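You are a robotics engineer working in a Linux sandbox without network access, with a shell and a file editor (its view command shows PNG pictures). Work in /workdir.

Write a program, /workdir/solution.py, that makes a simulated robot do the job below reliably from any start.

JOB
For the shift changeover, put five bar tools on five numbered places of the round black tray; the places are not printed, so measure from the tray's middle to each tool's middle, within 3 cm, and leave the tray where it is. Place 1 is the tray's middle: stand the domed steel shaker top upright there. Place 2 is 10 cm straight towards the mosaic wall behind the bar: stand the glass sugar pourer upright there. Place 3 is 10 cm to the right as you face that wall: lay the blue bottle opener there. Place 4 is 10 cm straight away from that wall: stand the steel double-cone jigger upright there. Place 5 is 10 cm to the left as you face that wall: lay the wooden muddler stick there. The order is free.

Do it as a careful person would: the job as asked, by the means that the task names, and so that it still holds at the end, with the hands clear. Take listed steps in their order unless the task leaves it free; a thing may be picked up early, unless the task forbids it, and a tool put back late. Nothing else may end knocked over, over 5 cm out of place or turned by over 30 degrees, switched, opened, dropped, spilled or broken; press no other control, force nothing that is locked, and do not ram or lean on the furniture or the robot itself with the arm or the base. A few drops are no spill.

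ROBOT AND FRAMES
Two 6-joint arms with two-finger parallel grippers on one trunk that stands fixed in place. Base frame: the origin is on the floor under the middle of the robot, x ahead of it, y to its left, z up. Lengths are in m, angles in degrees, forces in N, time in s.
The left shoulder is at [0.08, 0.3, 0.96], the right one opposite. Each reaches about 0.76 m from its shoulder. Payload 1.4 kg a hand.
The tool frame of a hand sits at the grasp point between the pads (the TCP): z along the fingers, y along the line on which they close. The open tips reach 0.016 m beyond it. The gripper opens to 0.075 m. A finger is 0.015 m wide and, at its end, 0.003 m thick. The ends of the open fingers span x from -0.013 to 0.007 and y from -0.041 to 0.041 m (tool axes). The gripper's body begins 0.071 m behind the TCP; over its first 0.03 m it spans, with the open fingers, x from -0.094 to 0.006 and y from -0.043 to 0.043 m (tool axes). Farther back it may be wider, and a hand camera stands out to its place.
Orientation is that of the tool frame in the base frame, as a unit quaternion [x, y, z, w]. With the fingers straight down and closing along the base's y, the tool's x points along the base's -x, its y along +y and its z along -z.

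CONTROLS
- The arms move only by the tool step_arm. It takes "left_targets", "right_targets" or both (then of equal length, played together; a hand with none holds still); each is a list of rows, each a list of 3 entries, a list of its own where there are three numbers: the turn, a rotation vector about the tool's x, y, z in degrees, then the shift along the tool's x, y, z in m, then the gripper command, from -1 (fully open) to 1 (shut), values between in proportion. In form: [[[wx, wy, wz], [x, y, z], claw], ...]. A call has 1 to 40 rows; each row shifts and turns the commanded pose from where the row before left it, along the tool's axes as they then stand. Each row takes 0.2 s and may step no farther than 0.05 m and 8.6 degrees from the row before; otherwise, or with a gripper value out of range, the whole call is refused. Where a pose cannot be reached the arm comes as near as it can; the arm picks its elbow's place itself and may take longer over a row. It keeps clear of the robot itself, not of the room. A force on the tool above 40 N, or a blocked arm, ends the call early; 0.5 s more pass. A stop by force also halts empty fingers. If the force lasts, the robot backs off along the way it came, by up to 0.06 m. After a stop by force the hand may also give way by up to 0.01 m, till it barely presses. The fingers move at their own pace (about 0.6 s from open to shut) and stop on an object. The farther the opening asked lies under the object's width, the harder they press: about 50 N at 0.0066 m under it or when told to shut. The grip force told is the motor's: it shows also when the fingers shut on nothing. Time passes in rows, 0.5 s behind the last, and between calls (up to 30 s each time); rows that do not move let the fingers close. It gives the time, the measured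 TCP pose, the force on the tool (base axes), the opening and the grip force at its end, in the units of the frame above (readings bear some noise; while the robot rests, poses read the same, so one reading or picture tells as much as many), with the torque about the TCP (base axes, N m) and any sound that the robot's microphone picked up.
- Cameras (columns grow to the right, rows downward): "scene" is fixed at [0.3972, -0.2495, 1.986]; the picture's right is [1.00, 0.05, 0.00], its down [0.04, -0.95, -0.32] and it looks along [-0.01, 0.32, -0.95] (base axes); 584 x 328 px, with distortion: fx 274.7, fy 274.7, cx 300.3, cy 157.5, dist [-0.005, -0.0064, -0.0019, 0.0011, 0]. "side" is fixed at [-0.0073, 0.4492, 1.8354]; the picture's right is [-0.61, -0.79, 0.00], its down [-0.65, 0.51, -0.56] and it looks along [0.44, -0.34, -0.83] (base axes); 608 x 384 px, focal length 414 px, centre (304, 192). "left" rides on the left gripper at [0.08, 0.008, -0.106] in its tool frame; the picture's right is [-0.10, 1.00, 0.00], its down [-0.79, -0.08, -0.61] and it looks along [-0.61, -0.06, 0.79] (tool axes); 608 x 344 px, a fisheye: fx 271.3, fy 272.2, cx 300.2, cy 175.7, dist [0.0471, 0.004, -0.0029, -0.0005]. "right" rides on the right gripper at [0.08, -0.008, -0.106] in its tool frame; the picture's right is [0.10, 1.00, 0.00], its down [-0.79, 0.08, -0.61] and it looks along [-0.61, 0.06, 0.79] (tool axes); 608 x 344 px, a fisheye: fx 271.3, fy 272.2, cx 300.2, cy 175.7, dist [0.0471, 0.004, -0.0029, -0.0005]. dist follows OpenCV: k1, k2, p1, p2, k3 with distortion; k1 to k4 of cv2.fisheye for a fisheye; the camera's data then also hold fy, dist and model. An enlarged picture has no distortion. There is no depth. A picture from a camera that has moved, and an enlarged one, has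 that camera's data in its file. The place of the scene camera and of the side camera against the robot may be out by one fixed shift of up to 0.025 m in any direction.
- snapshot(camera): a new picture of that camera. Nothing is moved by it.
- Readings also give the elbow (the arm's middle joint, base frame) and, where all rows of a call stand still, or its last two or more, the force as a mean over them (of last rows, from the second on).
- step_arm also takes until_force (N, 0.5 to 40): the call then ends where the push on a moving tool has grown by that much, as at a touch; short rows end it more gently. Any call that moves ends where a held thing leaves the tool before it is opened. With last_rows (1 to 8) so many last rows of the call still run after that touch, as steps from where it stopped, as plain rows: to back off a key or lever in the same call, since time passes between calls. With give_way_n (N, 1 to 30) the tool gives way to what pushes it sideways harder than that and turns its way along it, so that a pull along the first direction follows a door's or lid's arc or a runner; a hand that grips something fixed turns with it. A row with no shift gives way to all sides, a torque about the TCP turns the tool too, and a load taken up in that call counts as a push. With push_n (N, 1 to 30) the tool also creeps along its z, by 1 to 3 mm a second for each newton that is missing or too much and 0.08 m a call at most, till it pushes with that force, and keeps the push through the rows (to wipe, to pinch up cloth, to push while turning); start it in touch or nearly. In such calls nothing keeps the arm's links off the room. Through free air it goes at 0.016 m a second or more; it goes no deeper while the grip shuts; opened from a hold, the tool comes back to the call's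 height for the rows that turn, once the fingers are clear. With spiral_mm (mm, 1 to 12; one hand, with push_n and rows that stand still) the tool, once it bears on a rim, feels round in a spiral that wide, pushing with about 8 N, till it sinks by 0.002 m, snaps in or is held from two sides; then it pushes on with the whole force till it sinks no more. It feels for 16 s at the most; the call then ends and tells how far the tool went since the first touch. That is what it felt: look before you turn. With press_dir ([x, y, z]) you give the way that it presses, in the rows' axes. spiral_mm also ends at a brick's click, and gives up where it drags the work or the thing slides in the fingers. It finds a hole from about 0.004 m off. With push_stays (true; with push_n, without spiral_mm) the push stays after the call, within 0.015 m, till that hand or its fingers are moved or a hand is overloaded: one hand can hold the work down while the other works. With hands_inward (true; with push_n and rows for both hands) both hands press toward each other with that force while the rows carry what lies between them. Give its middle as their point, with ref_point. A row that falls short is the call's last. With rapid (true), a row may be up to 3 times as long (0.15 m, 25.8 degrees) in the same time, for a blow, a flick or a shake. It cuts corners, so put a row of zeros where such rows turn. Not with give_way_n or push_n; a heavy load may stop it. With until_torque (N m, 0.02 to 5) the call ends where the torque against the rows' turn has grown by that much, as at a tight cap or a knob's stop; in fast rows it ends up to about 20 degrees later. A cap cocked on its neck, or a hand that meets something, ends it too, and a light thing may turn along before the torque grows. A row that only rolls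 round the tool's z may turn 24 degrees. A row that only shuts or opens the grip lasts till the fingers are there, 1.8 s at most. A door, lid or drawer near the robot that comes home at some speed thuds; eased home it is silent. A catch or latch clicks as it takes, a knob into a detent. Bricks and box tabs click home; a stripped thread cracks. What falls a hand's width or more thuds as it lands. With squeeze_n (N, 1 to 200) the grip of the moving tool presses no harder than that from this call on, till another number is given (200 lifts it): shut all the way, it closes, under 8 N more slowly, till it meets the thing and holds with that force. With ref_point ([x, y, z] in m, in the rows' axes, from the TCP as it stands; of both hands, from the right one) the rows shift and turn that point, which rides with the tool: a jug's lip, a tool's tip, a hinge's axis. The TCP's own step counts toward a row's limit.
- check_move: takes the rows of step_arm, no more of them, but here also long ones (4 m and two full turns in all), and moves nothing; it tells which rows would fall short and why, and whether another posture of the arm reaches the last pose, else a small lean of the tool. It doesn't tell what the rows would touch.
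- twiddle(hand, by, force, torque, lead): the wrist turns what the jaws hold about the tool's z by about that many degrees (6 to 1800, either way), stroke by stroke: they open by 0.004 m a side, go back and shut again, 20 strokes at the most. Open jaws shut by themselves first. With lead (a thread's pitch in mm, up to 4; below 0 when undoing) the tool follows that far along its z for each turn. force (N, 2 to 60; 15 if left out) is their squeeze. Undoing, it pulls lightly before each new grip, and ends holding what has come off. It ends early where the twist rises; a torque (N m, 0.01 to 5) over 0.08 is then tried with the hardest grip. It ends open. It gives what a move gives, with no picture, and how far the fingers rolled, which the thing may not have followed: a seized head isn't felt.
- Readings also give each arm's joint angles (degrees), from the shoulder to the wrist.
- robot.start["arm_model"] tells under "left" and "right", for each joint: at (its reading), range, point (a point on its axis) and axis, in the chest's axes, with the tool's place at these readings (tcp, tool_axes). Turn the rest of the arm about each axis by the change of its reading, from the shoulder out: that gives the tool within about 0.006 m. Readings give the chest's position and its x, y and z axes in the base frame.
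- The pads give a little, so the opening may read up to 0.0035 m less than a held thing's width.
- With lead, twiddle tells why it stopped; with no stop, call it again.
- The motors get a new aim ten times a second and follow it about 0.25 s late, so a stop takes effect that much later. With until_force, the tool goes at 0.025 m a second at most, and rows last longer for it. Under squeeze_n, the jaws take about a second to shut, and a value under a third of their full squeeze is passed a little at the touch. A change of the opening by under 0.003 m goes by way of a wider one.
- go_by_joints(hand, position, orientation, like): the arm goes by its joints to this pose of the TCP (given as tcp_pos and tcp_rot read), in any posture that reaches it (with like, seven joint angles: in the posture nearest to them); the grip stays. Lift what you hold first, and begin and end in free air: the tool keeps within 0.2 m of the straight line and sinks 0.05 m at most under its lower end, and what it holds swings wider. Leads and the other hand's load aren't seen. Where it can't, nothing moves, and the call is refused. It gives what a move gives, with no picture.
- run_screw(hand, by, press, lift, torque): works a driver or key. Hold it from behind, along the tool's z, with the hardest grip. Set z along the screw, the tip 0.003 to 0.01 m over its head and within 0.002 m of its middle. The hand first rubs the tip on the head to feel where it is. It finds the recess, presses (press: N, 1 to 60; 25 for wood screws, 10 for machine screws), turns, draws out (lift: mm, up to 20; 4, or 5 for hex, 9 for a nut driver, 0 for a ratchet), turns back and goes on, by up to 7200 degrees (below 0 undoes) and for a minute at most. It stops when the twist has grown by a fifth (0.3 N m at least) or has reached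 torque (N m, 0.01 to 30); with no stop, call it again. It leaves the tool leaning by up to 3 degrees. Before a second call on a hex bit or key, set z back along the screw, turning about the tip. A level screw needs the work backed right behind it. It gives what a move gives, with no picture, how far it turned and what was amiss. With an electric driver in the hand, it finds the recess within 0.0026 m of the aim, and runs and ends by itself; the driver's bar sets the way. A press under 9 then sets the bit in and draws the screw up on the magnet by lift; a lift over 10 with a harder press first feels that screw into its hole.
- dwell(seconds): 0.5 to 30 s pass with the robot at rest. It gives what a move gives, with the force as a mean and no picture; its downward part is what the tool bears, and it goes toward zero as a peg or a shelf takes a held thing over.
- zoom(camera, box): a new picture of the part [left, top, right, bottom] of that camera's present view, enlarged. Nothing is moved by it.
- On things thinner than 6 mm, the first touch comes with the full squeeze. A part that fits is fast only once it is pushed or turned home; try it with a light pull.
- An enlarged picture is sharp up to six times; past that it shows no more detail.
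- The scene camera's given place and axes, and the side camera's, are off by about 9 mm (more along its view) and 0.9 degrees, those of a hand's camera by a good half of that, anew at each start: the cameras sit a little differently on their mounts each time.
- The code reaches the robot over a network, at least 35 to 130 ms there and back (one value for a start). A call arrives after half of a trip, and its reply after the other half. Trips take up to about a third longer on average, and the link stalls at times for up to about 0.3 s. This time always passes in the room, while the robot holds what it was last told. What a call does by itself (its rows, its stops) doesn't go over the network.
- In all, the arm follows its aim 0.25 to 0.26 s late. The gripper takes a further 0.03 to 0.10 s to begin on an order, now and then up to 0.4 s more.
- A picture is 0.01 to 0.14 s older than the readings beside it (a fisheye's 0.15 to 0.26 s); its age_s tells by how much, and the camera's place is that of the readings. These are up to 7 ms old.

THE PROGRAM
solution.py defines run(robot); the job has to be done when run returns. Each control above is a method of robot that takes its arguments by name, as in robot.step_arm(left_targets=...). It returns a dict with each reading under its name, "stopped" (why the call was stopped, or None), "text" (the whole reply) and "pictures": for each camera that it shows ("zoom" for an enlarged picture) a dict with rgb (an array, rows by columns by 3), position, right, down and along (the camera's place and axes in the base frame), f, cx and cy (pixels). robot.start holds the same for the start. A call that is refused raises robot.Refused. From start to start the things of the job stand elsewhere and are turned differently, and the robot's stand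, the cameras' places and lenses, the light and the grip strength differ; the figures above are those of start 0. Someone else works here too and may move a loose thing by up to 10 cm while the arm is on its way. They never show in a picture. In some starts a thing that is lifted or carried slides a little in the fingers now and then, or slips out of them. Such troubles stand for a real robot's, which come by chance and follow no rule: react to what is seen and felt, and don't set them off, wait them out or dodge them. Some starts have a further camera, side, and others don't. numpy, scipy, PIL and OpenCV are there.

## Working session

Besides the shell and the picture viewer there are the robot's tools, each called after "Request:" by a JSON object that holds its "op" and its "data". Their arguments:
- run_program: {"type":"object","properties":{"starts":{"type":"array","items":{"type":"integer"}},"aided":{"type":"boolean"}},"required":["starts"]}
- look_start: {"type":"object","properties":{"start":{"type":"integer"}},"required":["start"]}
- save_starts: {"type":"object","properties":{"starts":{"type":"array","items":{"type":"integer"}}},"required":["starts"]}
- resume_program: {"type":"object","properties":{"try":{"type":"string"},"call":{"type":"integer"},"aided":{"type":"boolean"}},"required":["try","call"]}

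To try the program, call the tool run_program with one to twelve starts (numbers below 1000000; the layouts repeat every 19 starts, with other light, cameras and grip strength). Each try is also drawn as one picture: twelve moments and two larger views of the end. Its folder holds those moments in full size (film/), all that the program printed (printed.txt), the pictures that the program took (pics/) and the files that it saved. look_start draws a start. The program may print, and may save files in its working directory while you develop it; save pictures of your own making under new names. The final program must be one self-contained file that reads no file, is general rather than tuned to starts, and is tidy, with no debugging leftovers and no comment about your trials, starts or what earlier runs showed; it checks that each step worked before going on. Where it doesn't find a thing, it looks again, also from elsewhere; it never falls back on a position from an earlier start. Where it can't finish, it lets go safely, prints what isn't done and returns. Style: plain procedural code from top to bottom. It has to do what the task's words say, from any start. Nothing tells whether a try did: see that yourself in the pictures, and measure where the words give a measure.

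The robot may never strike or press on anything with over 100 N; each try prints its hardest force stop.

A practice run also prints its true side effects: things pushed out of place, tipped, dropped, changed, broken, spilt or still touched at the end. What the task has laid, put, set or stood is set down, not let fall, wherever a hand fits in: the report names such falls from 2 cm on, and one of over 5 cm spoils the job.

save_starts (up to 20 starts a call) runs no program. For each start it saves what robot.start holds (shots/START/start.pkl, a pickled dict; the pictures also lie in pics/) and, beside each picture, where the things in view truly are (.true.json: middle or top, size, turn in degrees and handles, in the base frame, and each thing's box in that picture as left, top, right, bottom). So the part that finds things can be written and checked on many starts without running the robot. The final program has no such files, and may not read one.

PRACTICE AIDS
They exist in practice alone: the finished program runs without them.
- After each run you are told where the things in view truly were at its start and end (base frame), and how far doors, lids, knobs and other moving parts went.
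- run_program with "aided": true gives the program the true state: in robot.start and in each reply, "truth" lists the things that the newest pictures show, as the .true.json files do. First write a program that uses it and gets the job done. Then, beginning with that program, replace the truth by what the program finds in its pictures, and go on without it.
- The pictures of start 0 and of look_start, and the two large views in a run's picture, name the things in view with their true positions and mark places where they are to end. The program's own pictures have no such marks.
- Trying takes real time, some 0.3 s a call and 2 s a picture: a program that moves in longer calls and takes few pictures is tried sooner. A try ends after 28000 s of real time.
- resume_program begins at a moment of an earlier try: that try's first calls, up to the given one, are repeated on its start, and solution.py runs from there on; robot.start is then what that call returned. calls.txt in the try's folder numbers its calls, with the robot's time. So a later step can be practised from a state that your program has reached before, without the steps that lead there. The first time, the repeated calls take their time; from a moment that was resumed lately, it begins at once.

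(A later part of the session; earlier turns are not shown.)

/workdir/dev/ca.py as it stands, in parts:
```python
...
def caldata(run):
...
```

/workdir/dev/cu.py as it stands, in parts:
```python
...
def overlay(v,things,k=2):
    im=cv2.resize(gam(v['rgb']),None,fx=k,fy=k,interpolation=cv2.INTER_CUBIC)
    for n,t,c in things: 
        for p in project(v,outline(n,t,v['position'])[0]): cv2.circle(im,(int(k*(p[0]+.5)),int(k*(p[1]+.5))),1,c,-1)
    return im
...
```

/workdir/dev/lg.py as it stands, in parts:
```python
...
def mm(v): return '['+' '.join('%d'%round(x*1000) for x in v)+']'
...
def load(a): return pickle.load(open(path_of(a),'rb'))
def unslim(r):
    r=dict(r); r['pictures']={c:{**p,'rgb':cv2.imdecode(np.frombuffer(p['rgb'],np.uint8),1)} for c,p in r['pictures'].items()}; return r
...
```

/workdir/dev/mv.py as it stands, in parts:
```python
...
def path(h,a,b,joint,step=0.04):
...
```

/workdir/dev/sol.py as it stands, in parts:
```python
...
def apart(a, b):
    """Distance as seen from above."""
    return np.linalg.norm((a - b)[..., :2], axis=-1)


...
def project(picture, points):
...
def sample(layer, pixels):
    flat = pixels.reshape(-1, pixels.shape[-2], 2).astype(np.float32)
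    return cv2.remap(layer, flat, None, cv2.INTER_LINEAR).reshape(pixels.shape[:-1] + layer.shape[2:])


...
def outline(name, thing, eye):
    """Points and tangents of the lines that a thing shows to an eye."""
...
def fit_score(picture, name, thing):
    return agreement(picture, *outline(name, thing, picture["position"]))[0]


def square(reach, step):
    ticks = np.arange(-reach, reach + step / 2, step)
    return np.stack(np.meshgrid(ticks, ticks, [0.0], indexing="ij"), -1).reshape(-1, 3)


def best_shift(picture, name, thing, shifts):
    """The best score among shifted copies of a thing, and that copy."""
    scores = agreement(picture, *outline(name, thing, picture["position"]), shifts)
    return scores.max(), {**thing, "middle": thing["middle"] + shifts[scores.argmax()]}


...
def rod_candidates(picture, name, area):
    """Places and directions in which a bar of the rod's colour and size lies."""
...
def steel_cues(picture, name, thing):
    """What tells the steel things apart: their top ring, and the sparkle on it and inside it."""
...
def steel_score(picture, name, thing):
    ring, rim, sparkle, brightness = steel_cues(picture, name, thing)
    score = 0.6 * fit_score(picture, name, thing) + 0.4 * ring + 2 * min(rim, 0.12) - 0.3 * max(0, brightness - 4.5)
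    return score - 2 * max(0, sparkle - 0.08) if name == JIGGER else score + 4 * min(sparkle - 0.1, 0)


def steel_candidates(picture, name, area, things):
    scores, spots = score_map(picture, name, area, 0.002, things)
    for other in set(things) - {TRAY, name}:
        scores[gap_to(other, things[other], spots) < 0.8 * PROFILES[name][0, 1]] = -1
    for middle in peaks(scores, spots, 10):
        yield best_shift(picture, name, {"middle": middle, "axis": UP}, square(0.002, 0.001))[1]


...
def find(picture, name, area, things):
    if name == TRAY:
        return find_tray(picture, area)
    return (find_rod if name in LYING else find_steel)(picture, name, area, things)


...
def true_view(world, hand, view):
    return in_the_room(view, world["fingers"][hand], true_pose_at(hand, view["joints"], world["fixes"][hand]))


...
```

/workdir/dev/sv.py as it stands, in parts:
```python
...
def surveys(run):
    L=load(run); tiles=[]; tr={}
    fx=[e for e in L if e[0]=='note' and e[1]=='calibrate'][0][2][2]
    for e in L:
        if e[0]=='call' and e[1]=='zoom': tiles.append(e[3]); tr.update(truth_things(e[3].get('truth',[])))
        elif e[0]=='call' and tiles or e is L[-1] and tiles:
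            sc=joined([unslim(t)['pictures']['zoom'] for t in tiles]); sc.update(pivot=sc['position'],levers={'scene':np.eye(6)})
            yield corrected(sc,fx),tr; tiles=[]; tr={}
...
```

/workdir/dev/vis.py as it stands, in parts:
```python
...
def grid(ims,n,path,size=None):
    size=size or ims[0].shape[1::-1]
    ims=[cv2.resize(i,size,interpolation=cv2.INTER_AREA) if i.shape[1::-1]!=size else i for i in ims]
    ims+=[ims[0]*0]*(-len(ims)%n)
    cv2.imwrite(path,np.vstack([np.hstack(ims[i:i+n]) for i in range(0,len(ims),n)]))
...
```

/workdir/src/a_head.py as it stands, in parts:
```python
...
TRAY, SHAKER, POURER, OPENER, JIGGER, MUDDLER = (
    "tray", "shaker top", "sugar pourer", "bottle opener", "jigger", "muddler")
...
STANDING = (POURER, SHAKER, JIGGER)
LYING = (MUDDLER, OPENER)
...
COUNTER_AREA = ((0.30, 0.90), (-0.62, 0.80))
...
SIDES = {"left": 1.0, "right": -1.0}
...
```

Request:
{"op": "run_program", "data": {"starts": [50,51,52,53,54,55,56,57,58,59,60,61], "aided": true}}

```text
start 50: the program ran to its end; ended at 336 s after 141 calls; force stops 0; side effects: none; picture: runs/020_start50/film.png
truly, at the start (base frame, m): shaker top middle [0.501, -0.206, 0.946], turned 82.0 degrees; round tray middle [0.559, 0.081, 0.912], turned -90.0 degrees; sugar pourer middle [0.666, -0.278, 0.967], turned 109.0 degrees; bottle opener middle [0.546, -0.358, 0.912], turned 0.0 degrees; jigger middle [0.647, 0.526, 0.944], turned 12.0 degrees; muddler middle [0.494, 0.394, 0.914], turned 0.0 degrees
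truly, at the end (base frame, m): shaker top middle [0.564, 0.079, 0.95], turned 113.0 degrees; round tray middle [0.559, 0.081, 0.912], turned -90.0 degrees; sugar pourer middle [0.668, 0.079, 0.971], turned 130.0 degrees; bottle opener middle [0.554, -0.02, 0.916], turned 2.0 degrees; jigger middle [0.452, 0.088, 0.948], turned -36.0 degrees; muddler middle [0.563, 0.173, 0.918], turned 1.0 degrees

start 51: the program ran to its end; ended at 441 s after 185 calls; force stops 0; side effects: none; picture: runs/020_start51/film.png
truly, at the start (base frame, m): shaker top middle [0.52, -0.182, 0.946], turned -13.0 degrees; round tray middle [0.572, 0.115, 0.912], turned -90.0 degrees; sugar pourer middle [0.664, -0.169, 0.967], turned 114.0 degrees; bottle opener middle [0.637, -0.271, 0.912], turned 0.0 degrees; jigger middle [0.667, 0.443, 0.944], turned 152.0 degrees; muddler middle [0.651, 0.372, 0.914], turned 0.0 degrees
truly, at the end (base frame, m): shaker top middle [0.582, 0.112, 0.95], turned 7.0 degrees; round tray middle [0.572, 0.115, 0.912], turned -90.0 degrees; sugar pourer middle [0.678, 0.113, 0.971], turned 134.0 degrees; bottle opener middle [0.574, 0.014, 0.916], turned 2.0 degrees; jigger middle [0.47, 0.119, 0.948], turned 122.0 degrees; muddler middle [0.569, 0.209, 0.918], turned 0.0 degrees

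start 52: the program ran to its end; ended at 335 s after 135 calls; force stops 0; side effects: none; picture: runs/020_start52/film.png
truly, at the start (base frame, m): shaker top middle [0.519, -0.158, 0.946], turned 6.0 degrees; round tray middle [0.52, 0.099, 0.912], turned -90.0 degrees; sugar pourer middle [0.674, -0.17, 0.967], turned -56.0 degrees; bottle opener middle [0.612, -0.313, 0.912], turned 0.0 degrees; jigger middle [0.541, 0.52, 0.944], turned 177.0 degrees; muddler middle [0.646, 0.352, 0.914], turned 0.0 degrees
truly, at the end (base frame, m): shaker top middle [0.528, 0.1, 0.95], turned 25.0 degrees; round tray middle [0.52, 0.099, 0.912], turned -90.0 degrees; sugar pourer middle [0.628, 0.098, 0.971], turned -23.0 degrees; bottle opener middle [0.526, -0.001, 0.916], turned 1.0 degrees; jigger middle [0.423, 0.096, 0.948], turned 127.0 degrees; muddler middle [0.517, 0.192, 0.918], turned 0.0 degrees

start 53: the program ran to its end; ended at 360 s after 144 calls; force stops 0; side effects: none; picture: runs/020_start53/film.png
truly, at the start (base frame, m): shaker top middle [0.416, -0.194, 0.946], turned 82.0 degrees; round tray middle [0.581, 0.088, 0.912], turned -90.0 degrees; sugar pourer middle [0.528, -0.173, 0.967], turned -127.0 degrees; bottle opener middle [0.56, -0.409, 0.912], turned 0.0 degrees; jigger middle [0.489, 0.549, 0.944], turned 97.0 degrees; muddler middle [0.577, 0.31, 0.914], turned 0.0 degrees
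truly, at the end (base frame, m): shaker top middle [0.589, 0.092, 0.95], turned 109.0 degrees; round tray middle [0.581, 0.088, 0.912], turned -90.0 degrees; sugar pourer middle [0.687, 0.084, 0.971], turned -98.0 degrees; bottle opener middle [0.584, -0.011, 0.916], turned 0.0 degrees; jigger middle [0.484, 0.09, 0.948], turned 37.0 degrees; muddler middle [0.579, 0.183, 0.918], turned 1.0 degrees

start 54: the program ran to its end; ended at 343 s after 146 calls; force stops 0; side effects: none; picture: runs/020_start54/film.png
truly, at the start (base frame, m): shaker top middle [0.559, -0.339, 0.946], turned -15.0 degrees; round tray middle [0.526, -0.063, 0.912], turned -90.0 degrees; sugar pourer middle [0.68, -0.385, 0.967], turned 120.0 degrees; bottle opener middle [0.51, -0.506, 0.912], turned 0.0 degrees; jigger middle [0.571, 0.346, 0.944], turned -105.0 degrees; muddler middle [0.645, 0.178, 0.914], turned 0.0 degrees
truly, at the end (base frame, m): shaker top middle [0.53, -0.063, 0.95], turned 24.0 degrees; round tray middle [0.526, -0.063, 0.912], turned -90.0 degrees; sugar pourer middle [0.628, -0.066, 0.971], turned 160.0 degrees; bottle opener middle [0.525, -0.163, 0.916], turned 2.0 degrees; jigger middle [0.433, -0.065, 0.948], turned -155.0 degrees; muddler middle [0.535, 0.031, 0.918], turned 0.0 degrees

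start 55: the program ran to its end; ended at 433 s after 194 calls; force stops 0; side effects: none; picture: runs/020_start55/film.png
truly, at the start (base frame, m): shaker top middle [0.42, -0.11, 0.946], turned -90.0 degrees; round tray middle [0.483, 0.123, 0.912], turned -90.0 degrees; sugar pourer middle [0.677, -0.182, 0.967], turned -35.0 degrees; bottle opener middle [0.545, -0.186, 0.912], turned 0.0 degrees; jigger middle [0.501, 0.59, 0.944], turned 116.0 degrees; muddler middle [0.478, 0.368, 0.914], turned 0.0 degrees
truly, at the end (base frame, m): shaker top middle [0.487, 0.122, 0.95], turned -61.0 degrees; round tray middle [0.483, 0.123, 0.912], turned -90.0 degrees; sugar pourer middle [0.588, 0.12, 0.971], turned -5.0 degrees; bottle opener middle [0.487, 0.019, 0.916], turned -1.0 degrees; jigger middle [0.501, 0.59, 0.944], turned 116.0 degrees; muddler middle [0.488, 0.216, 0.918], turned 1.0 degrees
Not done: the jigger is not on its place.

start 56: the program ran to its end; ended at 345 s after 144 calls; force stops 0; side effects: none; picture: runs/020_start56/film.png
truly, at the start (base frame, m): shaker top middle [0.474, -0.104, 0.946], turned 10.0 degrees; round tray middle [0.419, 0.144, 0.912], turned -90.0 degrees; sugar pourer middle [0.694, -0.036, 0.967], turned 76.0 degrees; bottle opener middle [0.563, -0.277, 0.912], turned 0.0 degrees; jigger middle [0.601, 0.516, 0.944], turned 94.0 degrees; muddler middle [0.616, 0.405, 0.914], turned 0.0 degrees
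truly, at the end (base frame, m): shaker top middle [0.423, 0.142, 0.95], turned 29.0 degrees; round tray middle [0.419, 0.144, 0.912], turned -90.0 degrees; sugar pourer middle [0.523, 0.142, 0.971], turned 75.0 degrees; bottle opener middle [0.423, 0.042, 0.916], turned 0.0 degrees; jigger middle [0.321, 0.146, 0.948], turned 44.0 degrees; muddler middle [0.422, 0.237, 0.918], turned 1.0 degrees

start 57: the program ran to its end; ended at 346 s after 145 calls; force stops 0; side effects: none; picture: runs/020_start57/film.png
truly, at the start (base frame, m): shaker top middle [0.401, -0.261, 0.946], turned 151.0 degrees; round tray middle [0.527, 0.028, 0.912], turned -90.0 degrees; sugar pourer middle [0.514, -0.212, 0.967], turned 91.0 degrees; bottle opener middle [0.499, -0.364, 0.912], turned 0.0 degrees; jigger middle [0.499, 0.541, 0.944], turned -11.0 degrees; muddler middle [0.521, 0.391, 0.914], turned 0.0 degrees
truly, at the end (base frame, m): shaker top middle [0.535, 0.029, 0.95], turned 171.0 degrees; round tray middle [0.527, 0.028, 0.912], turned -90.0 degrees; sugar pourer middle [0.634, 0.029, 0.971], turned 111.0 degrees; bottle opener middle [0.525, -0.074, 0.916], turned 2.0 degrees; jigger middle [0.429, 0.03, 0.948], turned -70.0 degrees; muddler middle [0.531, 0.119, 0.918], turned 0.0 degrees

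start 58: the program ran to its end; ended at 416 s after 191 calls; force stops 0; side effects: none; picture: runs/020_start58/film.png
truly, at the start (base frame, m): shaker top middle [0.505, -0.155, 0.946], turned -44.0 degrees; round tray middle [0.485, 0.106, 0.912], turned -90.0 degrees; sugar pourer middle [0.734, -0.088, 0.967], turned -174.0 degrees; bottle opener middle [0.529, -0.372, 0.912], turned 0.0 degrees; jigger middle [0.454, 0.34, 0.944], turned 107.0 degrees; muddler middle [0.604, 0.37, 0.914], turned 0.0 degrees
truly, at the end (base frame, m): shaker top middle [0.491, 0.108, 0.95], turned -34.0 degrees; round tray middle [0.485, 0.106, 0.912], turned -90.0 degrees; sugar pourer middle [0.591, 0.108, 0.971], turned -131.0 degrees; bottle opener middle [0.483, 0.007, 0.916], turned 2.0 degrees; jigger middle [0.39, 0.111, 0.948], turned 68.0 degrees; muddler middle [0.484, 0.201, 0.915], turned 0.0 degrees

start 59: the program ran to its end; ended at 371 s after 167 calls; force stops 0; side effects: none; picture: runs/020_start59/film.png
truly, at the start (base frame, m): shaker top middle [0.507, -0.153, 0.946], turned 44.0 degrees; round tray middle [0.476, 0.127, 0.912], turned -90.0 degrees; sugar pourer middle [0.649, -0.229, 0.967], turned -172.0 degrees; bottle opener middle [0.528, -0.409, 0.912], turned 0.0 degrees; jigger middle [0.622, 0.547, 0.944], turned -95.0 degrees; muddler middle [0.561, 0.379, 0.914], turned 0.0 degrees
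truly, at the end (base frame, m): shaker top middle [0.484, 0.129, 0.95], turned 72.0 degrees; round tray middle [0.476, 0.127, 0.912], turned -90.0 degrees; sugar pourer middle [0.582, 0.128, 0.971], turned -142.0 degrees; bottle opener middle [0.477, 0.027, 0.916], turned 1.0 degrees; jigger middle [0.378, 0.131, 0.948], turned -145.0 degrees; muddler middle [0.472, 0.219, 0.918], turned 0.0 degrees

start 60: the program ran to its end; ended at 329 s after 145 calls; force stops 0; side effects: none; picture: runs/020_start60/film.png
truly, at the start (base frame, m): shaker top middle [0.408, -0.197, 0.946], turned -145.0 degrees; round tray middle [0.513, 0.081, 0.912], turned -90.0 degrees; sugar pourer middle [0.649, -0.158, 0.967], turned 103.0 degrees; bottle opener middle [0.485, -0.369, 0.912], turned 0.0 degrees; jigger middle [0.464, 0.424, 0.944], turned 88.0 degrees; muddler middle [0.558, 0.308, 0.914], turned 0.0 degrees
truly, at the end (base frame, m): shaker top middle [0.522, 0.081, 0.95], turned -124.0 degrees; round tray middle [0.513, 0.081, 0.912], turned -90.0 degrees; sugar pourer middle [0.621, 0.077, 0.971], turned 122.0 degrees; bottle opener middle [0.522, -0.022, 0.916], turned 2.0 degrees; jigger middle [0.417, 0.082, 0.948], turned 38.0 degrees; muddler middle [0.517, 0.174, 0.918], turned 1.0 degrees

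start 61: the program ran to its end; ended at 411 s after 175 calls; force stops 0; side effects: none; picture: runs/020_start61/film.png
truly, at the start (base frame, m): shaker top middle [0.458, -0.048, 0.946], turned -98.0 degrees; round tray middle [0.54, 0.275, 0.912], turned -90.0 degrees; sugar pourer middle [0.669, -0.069, 0.967], turned -29.0 degrees; bottle opener middle [0.463, -0.207, 0.912], turned 0.0 degrees; jigger middle [0.545, 0.681, 0.944], turned 86.0 degrees; muddler middle [0.426, 0.575, 0.914], turned 0.0 degrees
truly, at the end (base frame, m): shaker top middle [0.551, 0.271, 0.95], turned -45.0 degrees; round tray middle [0.54, 0.275, 0.912], turned -90.0 degrees; sugar pourer middle [0.641, 0.27, 0.971], turned 1.0 degrees; bottle opener middle [0.55, 0.17, 0.916], turned 2.0 degrees; jigger middle [0.444, 0.278, 0.948], turned 46.0 degrees; muddler middle [0.54, 0.368, 0.918], turned 0.0 degrees
```

```bash
cd /workdir/dev; python st.py 020
```

```text
020_start50 moves 5 worst  9 jigg 97 look bott 0.68 [12 5 -8]
020_start51 moves 7 worst 10 shak 76 look bott 0.58 [-16 0 -1]
020_start52 moves 5 worst  8 shak 
020_start53 moves 6 worst  8 shak 73 look shak 0.41 [-46 5 1]
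020_start54 moves 5 worst 10 mudd 
020_start55 moves 10 worst 481 jigg 101 look jigg 0.15 [-21 68 0] | 113 look jigg 0.38 [-28 -37 1] | 125 look jigg 0.16 [-23 100 0] | 137 look jigg 0.23 [-77 10 0] | 149 look jigg 0.47 [-38 36 0] | 161 look jigg 0.05 [-55 81 0]
020_start56 moves 5 worst  7 mudd 
020_start57 moves 5 worst  9 mudd 
020_start58 moves 7 worst  7 jigg TILT muddler 61 mudd: row 16 (left hand): the held thing left the tool; t | 61 mudd carry FAILED
020_start59 moves 6 worst  8 mudd 58 look shak 0.50 [-5 -64 0]
020_start60 moves 5 worst  9 bott 101 look bott 0.40 [1 0 -1]
020_start61 moves 7 worst 11 shak 100 shak: row 10 (left hand): the held thing left the tool; t | 100 shak carry FAILED
```

```bash
cd /workdir/dev; python lg.py 020_start55 | cut -c1-200; python cu.py 020_start55:101,113,125,149
```

```text
14 SURVEY tray [488 123] mudd [483 367] bott [549 -185] suga [680 -180] shak [423 -111] jigg [594 -134] 30s
30 CAL 1.00 [-0.1  0.1  0.   1.5  0.5  1.3] [-0.1  0.1  0.  -1.4  0.8  1.9] tray [486 121] mudd [481 367] bott [547 -188] suga [678 -183] shak [422 -112] jigg [591 -137]
30 MOVE muddler left tilt 30 cost 0.5 [481 367 920] [486 215 924] 3s
32 LOOK muddler 0.92 shift [-4 0 0] yaw -1
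53 SURVEY tray [486 121] mudd [492 215] bott [547 -188] suga [678 -183] shak [420 -113] jigg [592 -137] 3s
53 MOVE sugar pourer right tilt 72 cost 1.4 [678 -183 1019] [586 121 1024] 1s
55 LOOK sugar pourer 0.50 shift [2 4 -1] yaw 0
76 SURVEY tray [486 121] mudd [492 215] bott [547 -188] suga [592 118] shak [420 -113] jigg [592 -137] 4s
76 MOVE shaker top left tilt 39 cost 0.3 [420 -113 973] [486 121 978] 1s
78 LOOK shaker top 0.45 shift [-1 0 4] yaw 0
99 SURVEY tray [486 121] mudd [492 215] bott [547 -188] suga [592 118] shak [490 118] jigg [592 -137] 3s
99 MOVE jigger right tilt 45 cost 0.4 [592 -137 972] [386 121 976] 0s
101 LOOK jigger 0.15 shift [-21 68 0] yaw 0
101 look_closely FAILED
111 SURVEY tray [486 121] mudd [492 215] bott [547 -188] suga [592 118] shak [490 118] jigg [592 -137] 4s
111 MOVE jigger right tilt 63 cost 1.1 [592 -137 972] [386 121 976] 1s
113 LOOK jigger 0.38 shift [-28 -37 1] yaw 0
113 look_closely FAILED
123 SURVEY tray [486 121] mudd [492 215] bott [547 -188] suga [592 118] shak [490 118] jigg [592 -137] 3s
123 MOVE jigger right tilt 39 cost 2.1 [592 -137 972] [386 121 976] 0s
125 LOOK jigger 0.16 shift [-23 100 0] yaw 0
125 look_closely FAILED
135 SURVEY tray [486 121] mudd [492 215] bott [547 -188] suga [592 118] shak [490 118] jigg [592 -137] 4s
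135 MOVE jigger right tilt 57 cost 3.0 [592 -137 972] [386 121 976] 1s
137 LOOK jigger 0.23 shift [-77 10 0] yaw 0
137 look_closely FAILED
147 SURVEY tray [486 121] mudd [492 215] bott [547 -188] suga [592 118] shak [490 118] jigg [592 -137] 4s
147 MOVE jigger left tilt 66 cost 3.9 [592 -137 972] [386 121 976] 1s
149 LOOK jigger 0.47 shift [-38 36 0] yaw 0
149 look_closely FAILED
159 SURVEY tray [486 121] mudd [492 215] bott [547 -188] suga [592 118] shak [490 118] jigg [592 -137] 3s
159 MOVE jigger right tilt 36 cost 4.2 [592 -137 972] [386 121 976] 0s
161 LOOK jigger 0.05 shift [-55 81 0] yaw 0
161 look_closely FAILED
171 SURVEY tray [486 121] mudd [492 215] bott [547 -188] suga [592 118] shak [490 118] jigg [592 -137] 4s
171 MOVE bottle opener right tilt 39 cost 1.9 [521 -187 920] [460 21 924] 0s
173 LOOK bottle opener 0.51 shift [3 4 -3] yaw -1
194 SURVEY tray [486 121] mudd [492 215] bott [489 18] suga [592 118] shak [490 118] jigg [592 -137] 3s
```

View /workdir/v/a.png

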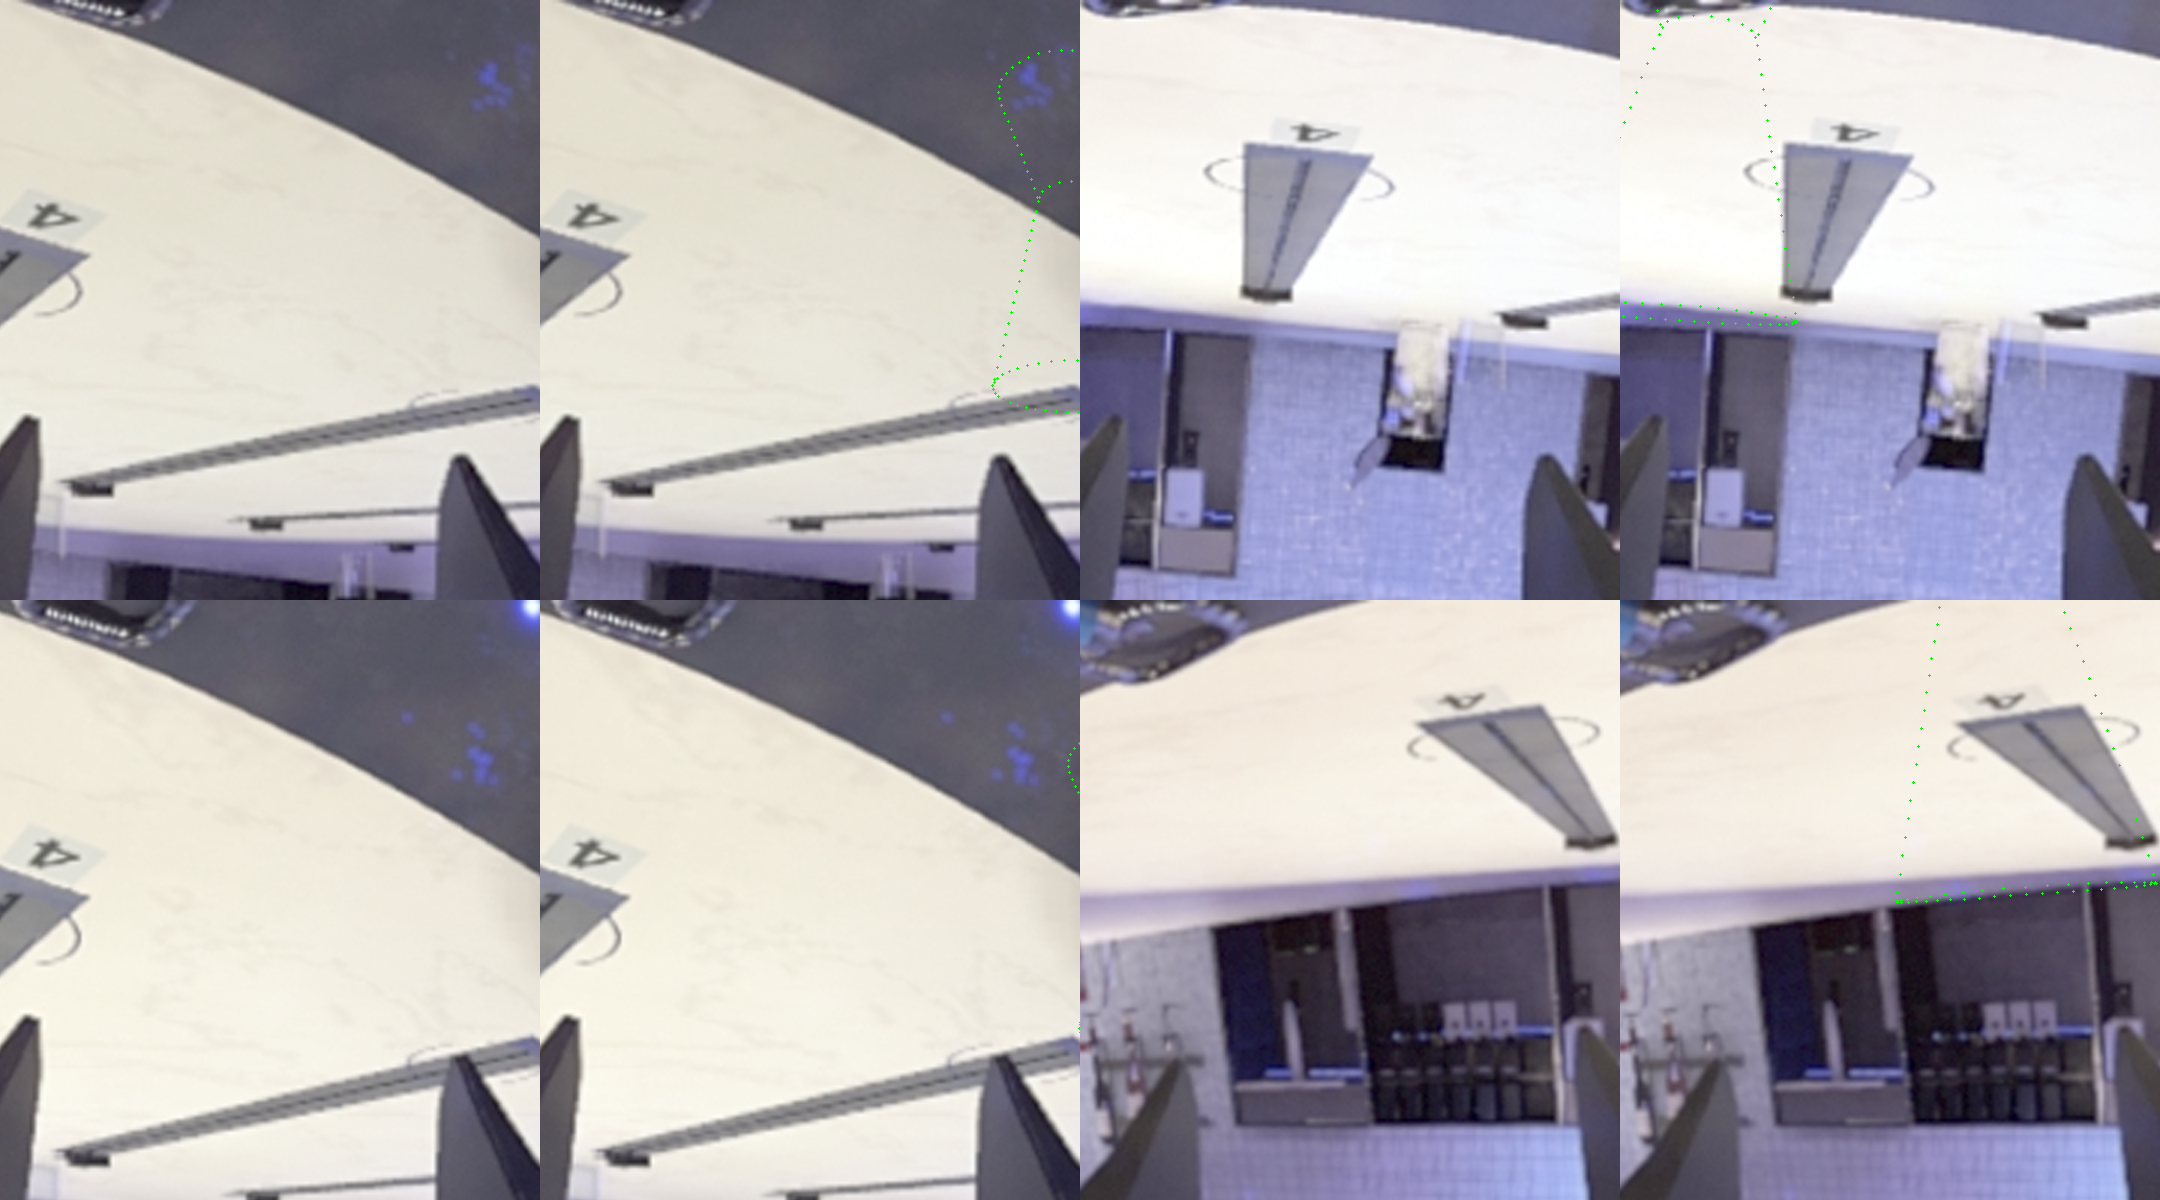

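```bash
cd /workdir/dev; cat > /tmp/a.py <<'E'
import sys; sys.path.insert(0,'/workdir/dev')
from sv import *
from cu import overlay
sc,T=next(surveys('020_start55'))
F={a:b for a,b in T.items() if a!=JIGGER}
ims=[]
L=load('020_start55'); tiles=[unslim(e[3])['pictures']['zoom'] for e in L if e[0]=='call' and e[1]=='zoom'][:8]
C=sorted([(steel_score(sc,JIGGER,t),t) for t in steel_candidates(sc,JIGGER,COUNTER_AREA,F)],key=lambda e:-e[0])
rgb=np.ascontiguousarray(np.clip((np.exp(sc['colour'])-12),0,255).astype(np.uint8))
for s,t in C[:4]:
    print('%.2f'%s,mm(t['middle']),'%.2f'%fit_score(sc,JIGGER,t),['%.2f'%x for x in steel_cues(sc,JIGGER,t)])
    u=project(sc,t['middle']).astype(int); 
    for th in ([],[(JIGGER,t,(0,255,0))]):
        im=overlay({**sc,'rgb':rgb},th,3); im=np.pad(im,((180,180),(180,180),(0,0))); ims.append(im[3*u[1]:3*u[1]+360,3*u[0]:3*u[0]+360])
grid(ims,4,'../v/a.png')
E
python /tmp/a.py
```

```text
0.72 [591 -137 944] 0.66 ['0.70', '0.10', '0.05', '5.02']
0.53 [507 587 944] 0.33 ['0.34', '0.10', '0.04', '3.20']
0.48 [578 -149 944] 0.49 ['0.56', '0.06', '0.06', '5.05']
0.31 [654 830 944] 0.29 ['0.24', '0.02', '0.03', '3.56']
```

View /workdir/v/a.png

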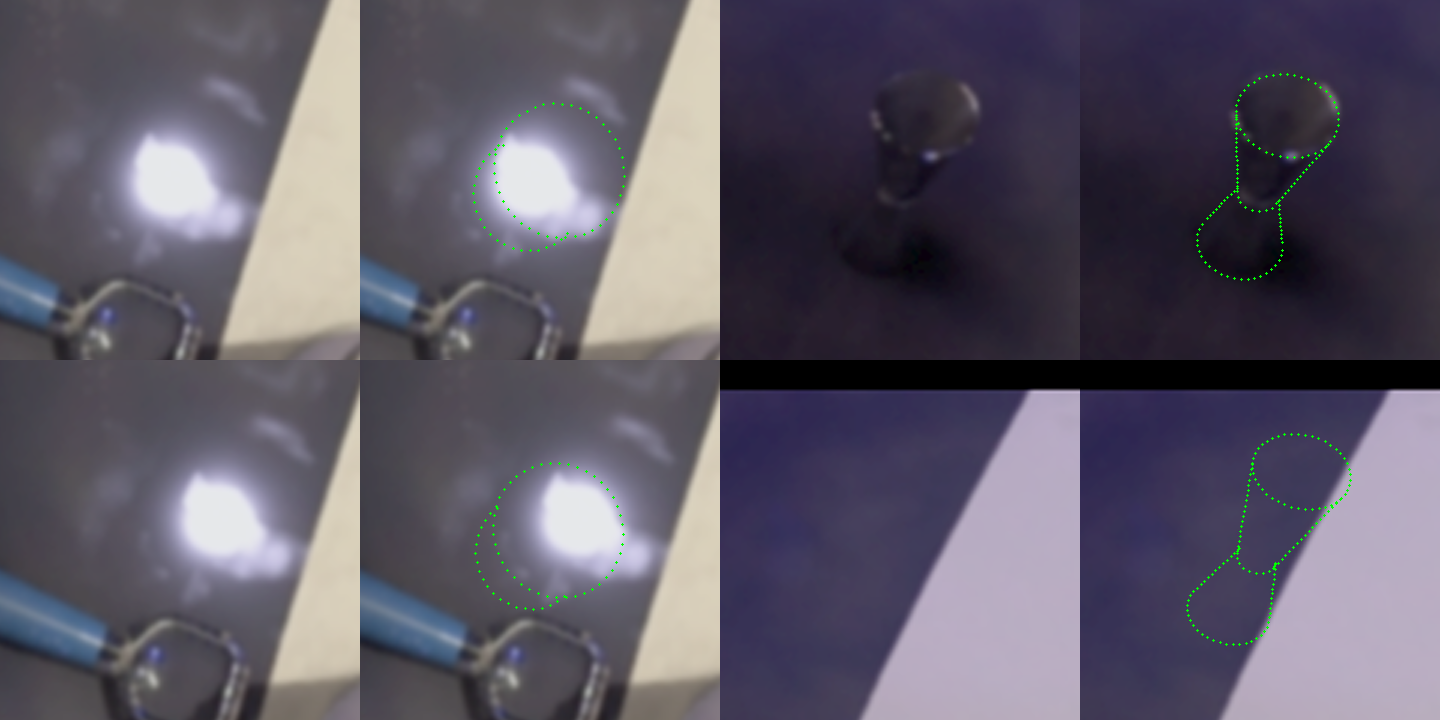

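```bash
cd /workdir/dev; cat > mv1.py <<'E'
"""scene candidates scored in the hand views"""
from sv import *
runs=sorted(os.path.basename(os.path.dirname(f)) for f in glob.glob('/workdir/runs/%s_*/log.pkl'%sys.argv[2]))
out=[]
for run in runs[int(sys.argv[1])::2]:
    L=load(run); c=[e for e in L if e[0]=='note' and e[1]=='calibrate'][0][2]; W=dict(fixes=c[2],fingers=c[4])
    sc,T=next(surveys(run)); _,HV=caldata(run); V=[true_view(W,h,v) for h in SIDES for v in HV[h]]
    T={n:{**t,'middle':t['middle']+(.004,0,0)} for n,t in T.items()}
    for n in (*LYING,*STANDING):
        F={a:b for a,b in T.items() if a!=n}
        if n in STANDING: C=[(steel_score(sc,n,t),t) for t in steel_candidates(sc,n,COUNTER_AREA,F)]
        else:
            C=[find(sc,n,COUNTER_AREA,F)]
            for col,spot,yaw in list(rod_candidates(sc,n,COUNTER_AREA))[1:]: C.append(find(sc,n,np.add.outer(spot[:2],(-.005,.005)),F))
        for s,t in C:
            row=[]
            for v in V:
                P,Tn=outline(n,t,v['position']); seen=sample(v['seen'],project(v,P)[None]).mean()
                row.append((seen,best_shift(v,n,t,square(.006,.002))[0],best_shift(v,n,t,square(.012,.002))[0],np.linalg.norm(v['position']-t['middle'])))
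            out.append((run,n,s,apart(t['middle'],T[n]['middle']),t['middle'],np.array(row)))
    pickle.dump(out,open('mv%s.pkl'%sys.argv[1],'wb'))
E
python mv1.py 0 '0[12][0789]' > o0 2>&1 & python mv1.py 1 '0[12][0789]' > o1 2>&1; wait; cat o0 o1
```

```text
Traceback (most recent call last):
  File "/workdir/dev/mv1.py", line 7, in <module>
    sc,T=next(surveys(run)); _,HV=caldata(run); V=[true_view(W,h,v) for h in SIDES for v in HV[h]]
         ~~~~^^^^^^^^^^^^^^
  File "/workdir/dev/sv.py", line 18, in surveys
    yield corrected(sc,fx),tr; tiles=[]; tr={}
          ~~~~~~~~~^^^^^^^
  File "/workdir/dev/sol.py", line 319, in corrected
    twist = sum((levers @ fixes[key] for key, levers in view["levers"].items()), np.zeros(6))
  File "/workdir/dev/sol.py", line 319, in <genexpr>
    twist = sum((levers @ fixes[key] for key, levers in view["levers"].items()), np.zeros(6))
                          ~~~~~^^^^^
KeyError: 'scene'
Traceback (most recent call last):
  File "/workdir/dev/mv1.py", line 7, in <module>
    sc,T=next(surveys(run)); _,HV=caldata(run); V=[true_view(W,h,v) for h in SIDES for v in HV[h]]
         ~~~~^^^^^^^^^^^^^^
  File "/workdir/dev/sv.py", line 18, in surveys
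    yield corrected(sc,fx),tr; tiles=[]; tr={}
          ~~~~~~~~~^^^^^^^
  File "/workdir/dev/sol.py", line 319, in corrected
    twist = sum((levers @ fixes[key] for key, levers in view["levers"].items()), np.zeros(6))
  File "/workdir/dev/sol.py", line 319, in <genexpr>
    twist = sum((levers @ fixes[key] for key, levers in view["levers"].items()), np.zeros(6))
                          ~~~~~^^^^^
KeyError: 'scene'
```

```bash
cd /workdir/dev; python mv1.py 0 '0[12][7890]' > o0 2>&1 --version; sed -i "s#^runs=.*#runs=[r for r in sorted(os.path.basename(os.path.dirname(f)) for f in glob.glob('/workdir/runs/*/log.pkl')) if r>'017']#" mv1.py; python mv1.py 0 > o0 2>&1 & python mv1.py 1 > o1 2>&1; wait; cat o0 o1
```

```text
Still running in the background as job /tmp/bash_jobs.1000/971b8257597c (pid 2073).
```

```bash
cd /workdir/dev; cat o0 o1; cat > mv2.py <<'E'
import pickle,numpy as np
D=pickle.load(open('mv0.pkl','rb'))+pickle.load(open('mv1.pkl','rb'))
def q(x): return np.round(x,2).tolist()
for n in sorted({d[1] for d in D}):
    T=[d for d in D if d[1]==n and d[3]<.01]; F=[d for d in D if d[1]==n and d[3]>.04]
    print(n,len(T),len({d[0] for d in T}),len(F),'nviews',np.bincount([(d[5][:,0]>.8).sum() for d in T]))
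    for lab,f in [('scene',lambda d:d[2]),('best6',lambda d:d[5][:,1].max()),('best12',lambda d:d[5][:,2].max()),('top2 6',lambda d:np.sort(d[5][:,1])[-2:].mean()),
        ('wmean',lambda d:(d[5][:,1]*w(d)).sum()/(w(d).sum()+1e-6)),('sc+best6',lambda d:(d[2]+d[5][:,1].max())/2),('sc+wmean',lambda d:(d[2]+(d[5][:,1]*w(d)).sum()/(w(d).sum()+1e-6))/2),('sc+top2',lambda d:(d[2]+np.sort(d[5][:,1])[-2:].mean())/2)]:
        w=lambda d:d[5][:,0]**2/d[5][:,3]**2
        print('   %-9s'%lab,q(np.sort([f(d) for d in T])[:5]),q(np.sort([f(d) for d in F])[::-1][:5]))
E
python mv2.py
```

```text
bottle opener 39 38 75 nviews [ 0  3  9 12  6  7  2]
   scene     [0.17, 0.75, 0.75, 0.77, 0.77] [0.5, 0.45, 0.44, 0.43, 0.42]
   best6     [0.44, 0.44, 0.49, 0.52, 0.53] [0.58, 0.54, 0.51, 0.49, 0.48]
   best12    [0.44, 0.47, 0.49, 0.53, 0.53] [0.61, 0.54, 0.51, 0.49, 0.49]
   top2 6    [0.38, 0.42, 0.46, 0.47, 0.47] [0.48, 0.45, 0.44, 0.44, 0.44]
   wmean     [0.3, 0.32, 0.33, 0.36, 0.38] [0.42, 0.41, 0.39, 0.37, 0.34]
   sc+best6  [0.3, 0.62, 0.63, 0.65, 0.66] [0.48, 0.47, 0.43, 0.43, 0.41]
   sc+wmean  [0.25, 0.55, 0.56, 0.58, 0.58] [0.42, 0.4, 0.39, 0.36, 0.34]
   sc+top2   [0.28, 0.61, 0.62, 0.63, 0.63] [0.44, 0.43, 0.42, 0.4, 0.38]
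jigger 38 38 332 nviews [ 0  0  0 11 20  7]
   scene     [0.53, 0.72, 0.72, 0.74, 0.74] [0.72, 0.71, 0.7, 0.69, 0.66]
   best6     [0.4, 0.43, 0.46, 0.48, 0.48] [0.39, 0.38, 0.38, 0.37, 0.36]
   best12    [0.4, 0.43, 0.46, 0.48, 0.48] [0.41, 0.4, 0.4, 0.39, 0.38]
   top2 6    [0.37, 0.42, 0.44, 0.44, 0.44] [0.32, 0.29, 0.28, 0.28, 0.28]
   wmean     [0.33, 0.38, 0.39, 0.4, 0.41] [0.22, 0.2, 0.19, 0.19, 0.19]
   sc+best6  [0.51, 0.59, 0.62, 0.63, 0.63] [0.53, 0.47, 0.44, 0.42, 0.41]
   sc+wmean  [0.47, 0.56, 0.57, 0.58, 0.59] [0.4, 0.39, 0.39, 0.39, 0.37]
   sc+top2   [0.49, 0.58, 0.61, 0.61, 0.62] [0.47, 0.47, 0.43, 0.4, 0.39]
muddler 38 38 76 nviews [ 0  0  1  7 21  9]
   scene     [0.94, 0.95, 0.95, 0.95, 0.95] [0.62, 0.58, 0.58, 0.58, 0.58]
   best6     [0.81, 0.82, 0.82, 0.82, 0.83] [0.86, 0.85, 0.84, 0.83, 0.82]
   best12    [0.81, 0.82, 0.82, 0.82, 0.83] [0.87, 0.85, 0.84, 0.84, 0.83]
   top2 6    [0.79, 0.8, 0.8, 0.8, 0.81] [0.82, 0.81, 0.79, 0.78, 0.78]
   wmean     [0.65, 0.69, 0.7, 0.72, 0.74] [0.65, 0.65, 0.65, 0.65, 0.64]
   sc+best6  [0.89, 0.89, 0.89, 0.89, 0.89] [0.71, 0.71, 0.7, 0.69, 0.69]
   sc+wmean  [0.8, 0.83, 0.83, 0.84, 0.85] [0.61, 0.61, 0.6, 0.6, 0.59]
   sc+top2   [0.87, 0.88, 0.88, 0.88, 0.88] [0.69, 0.68, 0.68, 0.67, 0.67]
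shaker top 38 38 323 nviews [ 0  0  2  7  8 20  1]
   scene     [0.7, 0.72, 0.77, 0.78, 0.79] [0.49, 0.47, 0.43, 0.43, 0.43]
   best6     [0.41, 0.44, 0.46, 0.48, 0.48] [0.37, 0.36, 0.36, 0.34, 0.34]
   best12    [0.41, 0.44, 0.46, 0.48, 0.48] [0.38, 0.38, 0.37, 0.36, 0.36]
   top2 6    [0.4, 0.42, 0.44, 0.47, 0.47] [0.32, 0.31, 0.31, 0.31, 0.3]
   wmean     [0.37, 0.38, 0.38, 0.39, 0.4] [0.22, 0.2, 0.19, 0.19, 0.18]
   sc+best6  [0.6, 0.61, 0.62, 0.62, 0.63] [0.36, 0.33, 0.32, 0.31, 0.3]
   sc+wmean  [0.54, 0.58, 0.59, 0.6, 0.61] [0.3, 0.29, 0.27, 0.26, 0.25]
   sc+top2   [0.59, 0.6, 0.61, 0.62, 0.63] [0.34, 0.31, 0.31, 0.3, 0.28]
sugar pourer 38 38 278 nviews [ 0  0  1 10 11 11  5]
   scene     [0.87, 0.92, 0.93, 0.93, 0.93] [0.46, 0.42, 0.41, 0.4, 0.38]
   best6     [0.51, 0.54, 0.54, 0.55, 0.55] [0.59, 0.37, 0.36, 0.35, 0.34]
   best12    [0.51, 0.54, 0.54, 0.55, 0.55] [0.6, 0.4, 0.37, 0.36, 0.36]
   top2 6    [0.5, 0.51, 0.53, 0.53, 0.54] [0.46, 0.31, 0.3, 0.29, 0.29]
   wmean     [0.46, 0.46, 0.48, 0.48, 0.5] [0.26, 0.23, 0.21, 0.19, 0.18]
   sc+best6  [0.69, 0.76, 0.76, 0.77, 0.78] [0.5, 0.31, 0.28, 0.27, 0.27]
   sc+wmean  [0.67, 0.72, 0.73, 0.73, 0.74] [0.32, 0.26, 0.23, 0.23, 0.23]
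   sc+top2   [0.68, 0.75, 0.75, 0.76, 0.76] [0.43, 0.3, 0.27, 0.26, 0.25]
```

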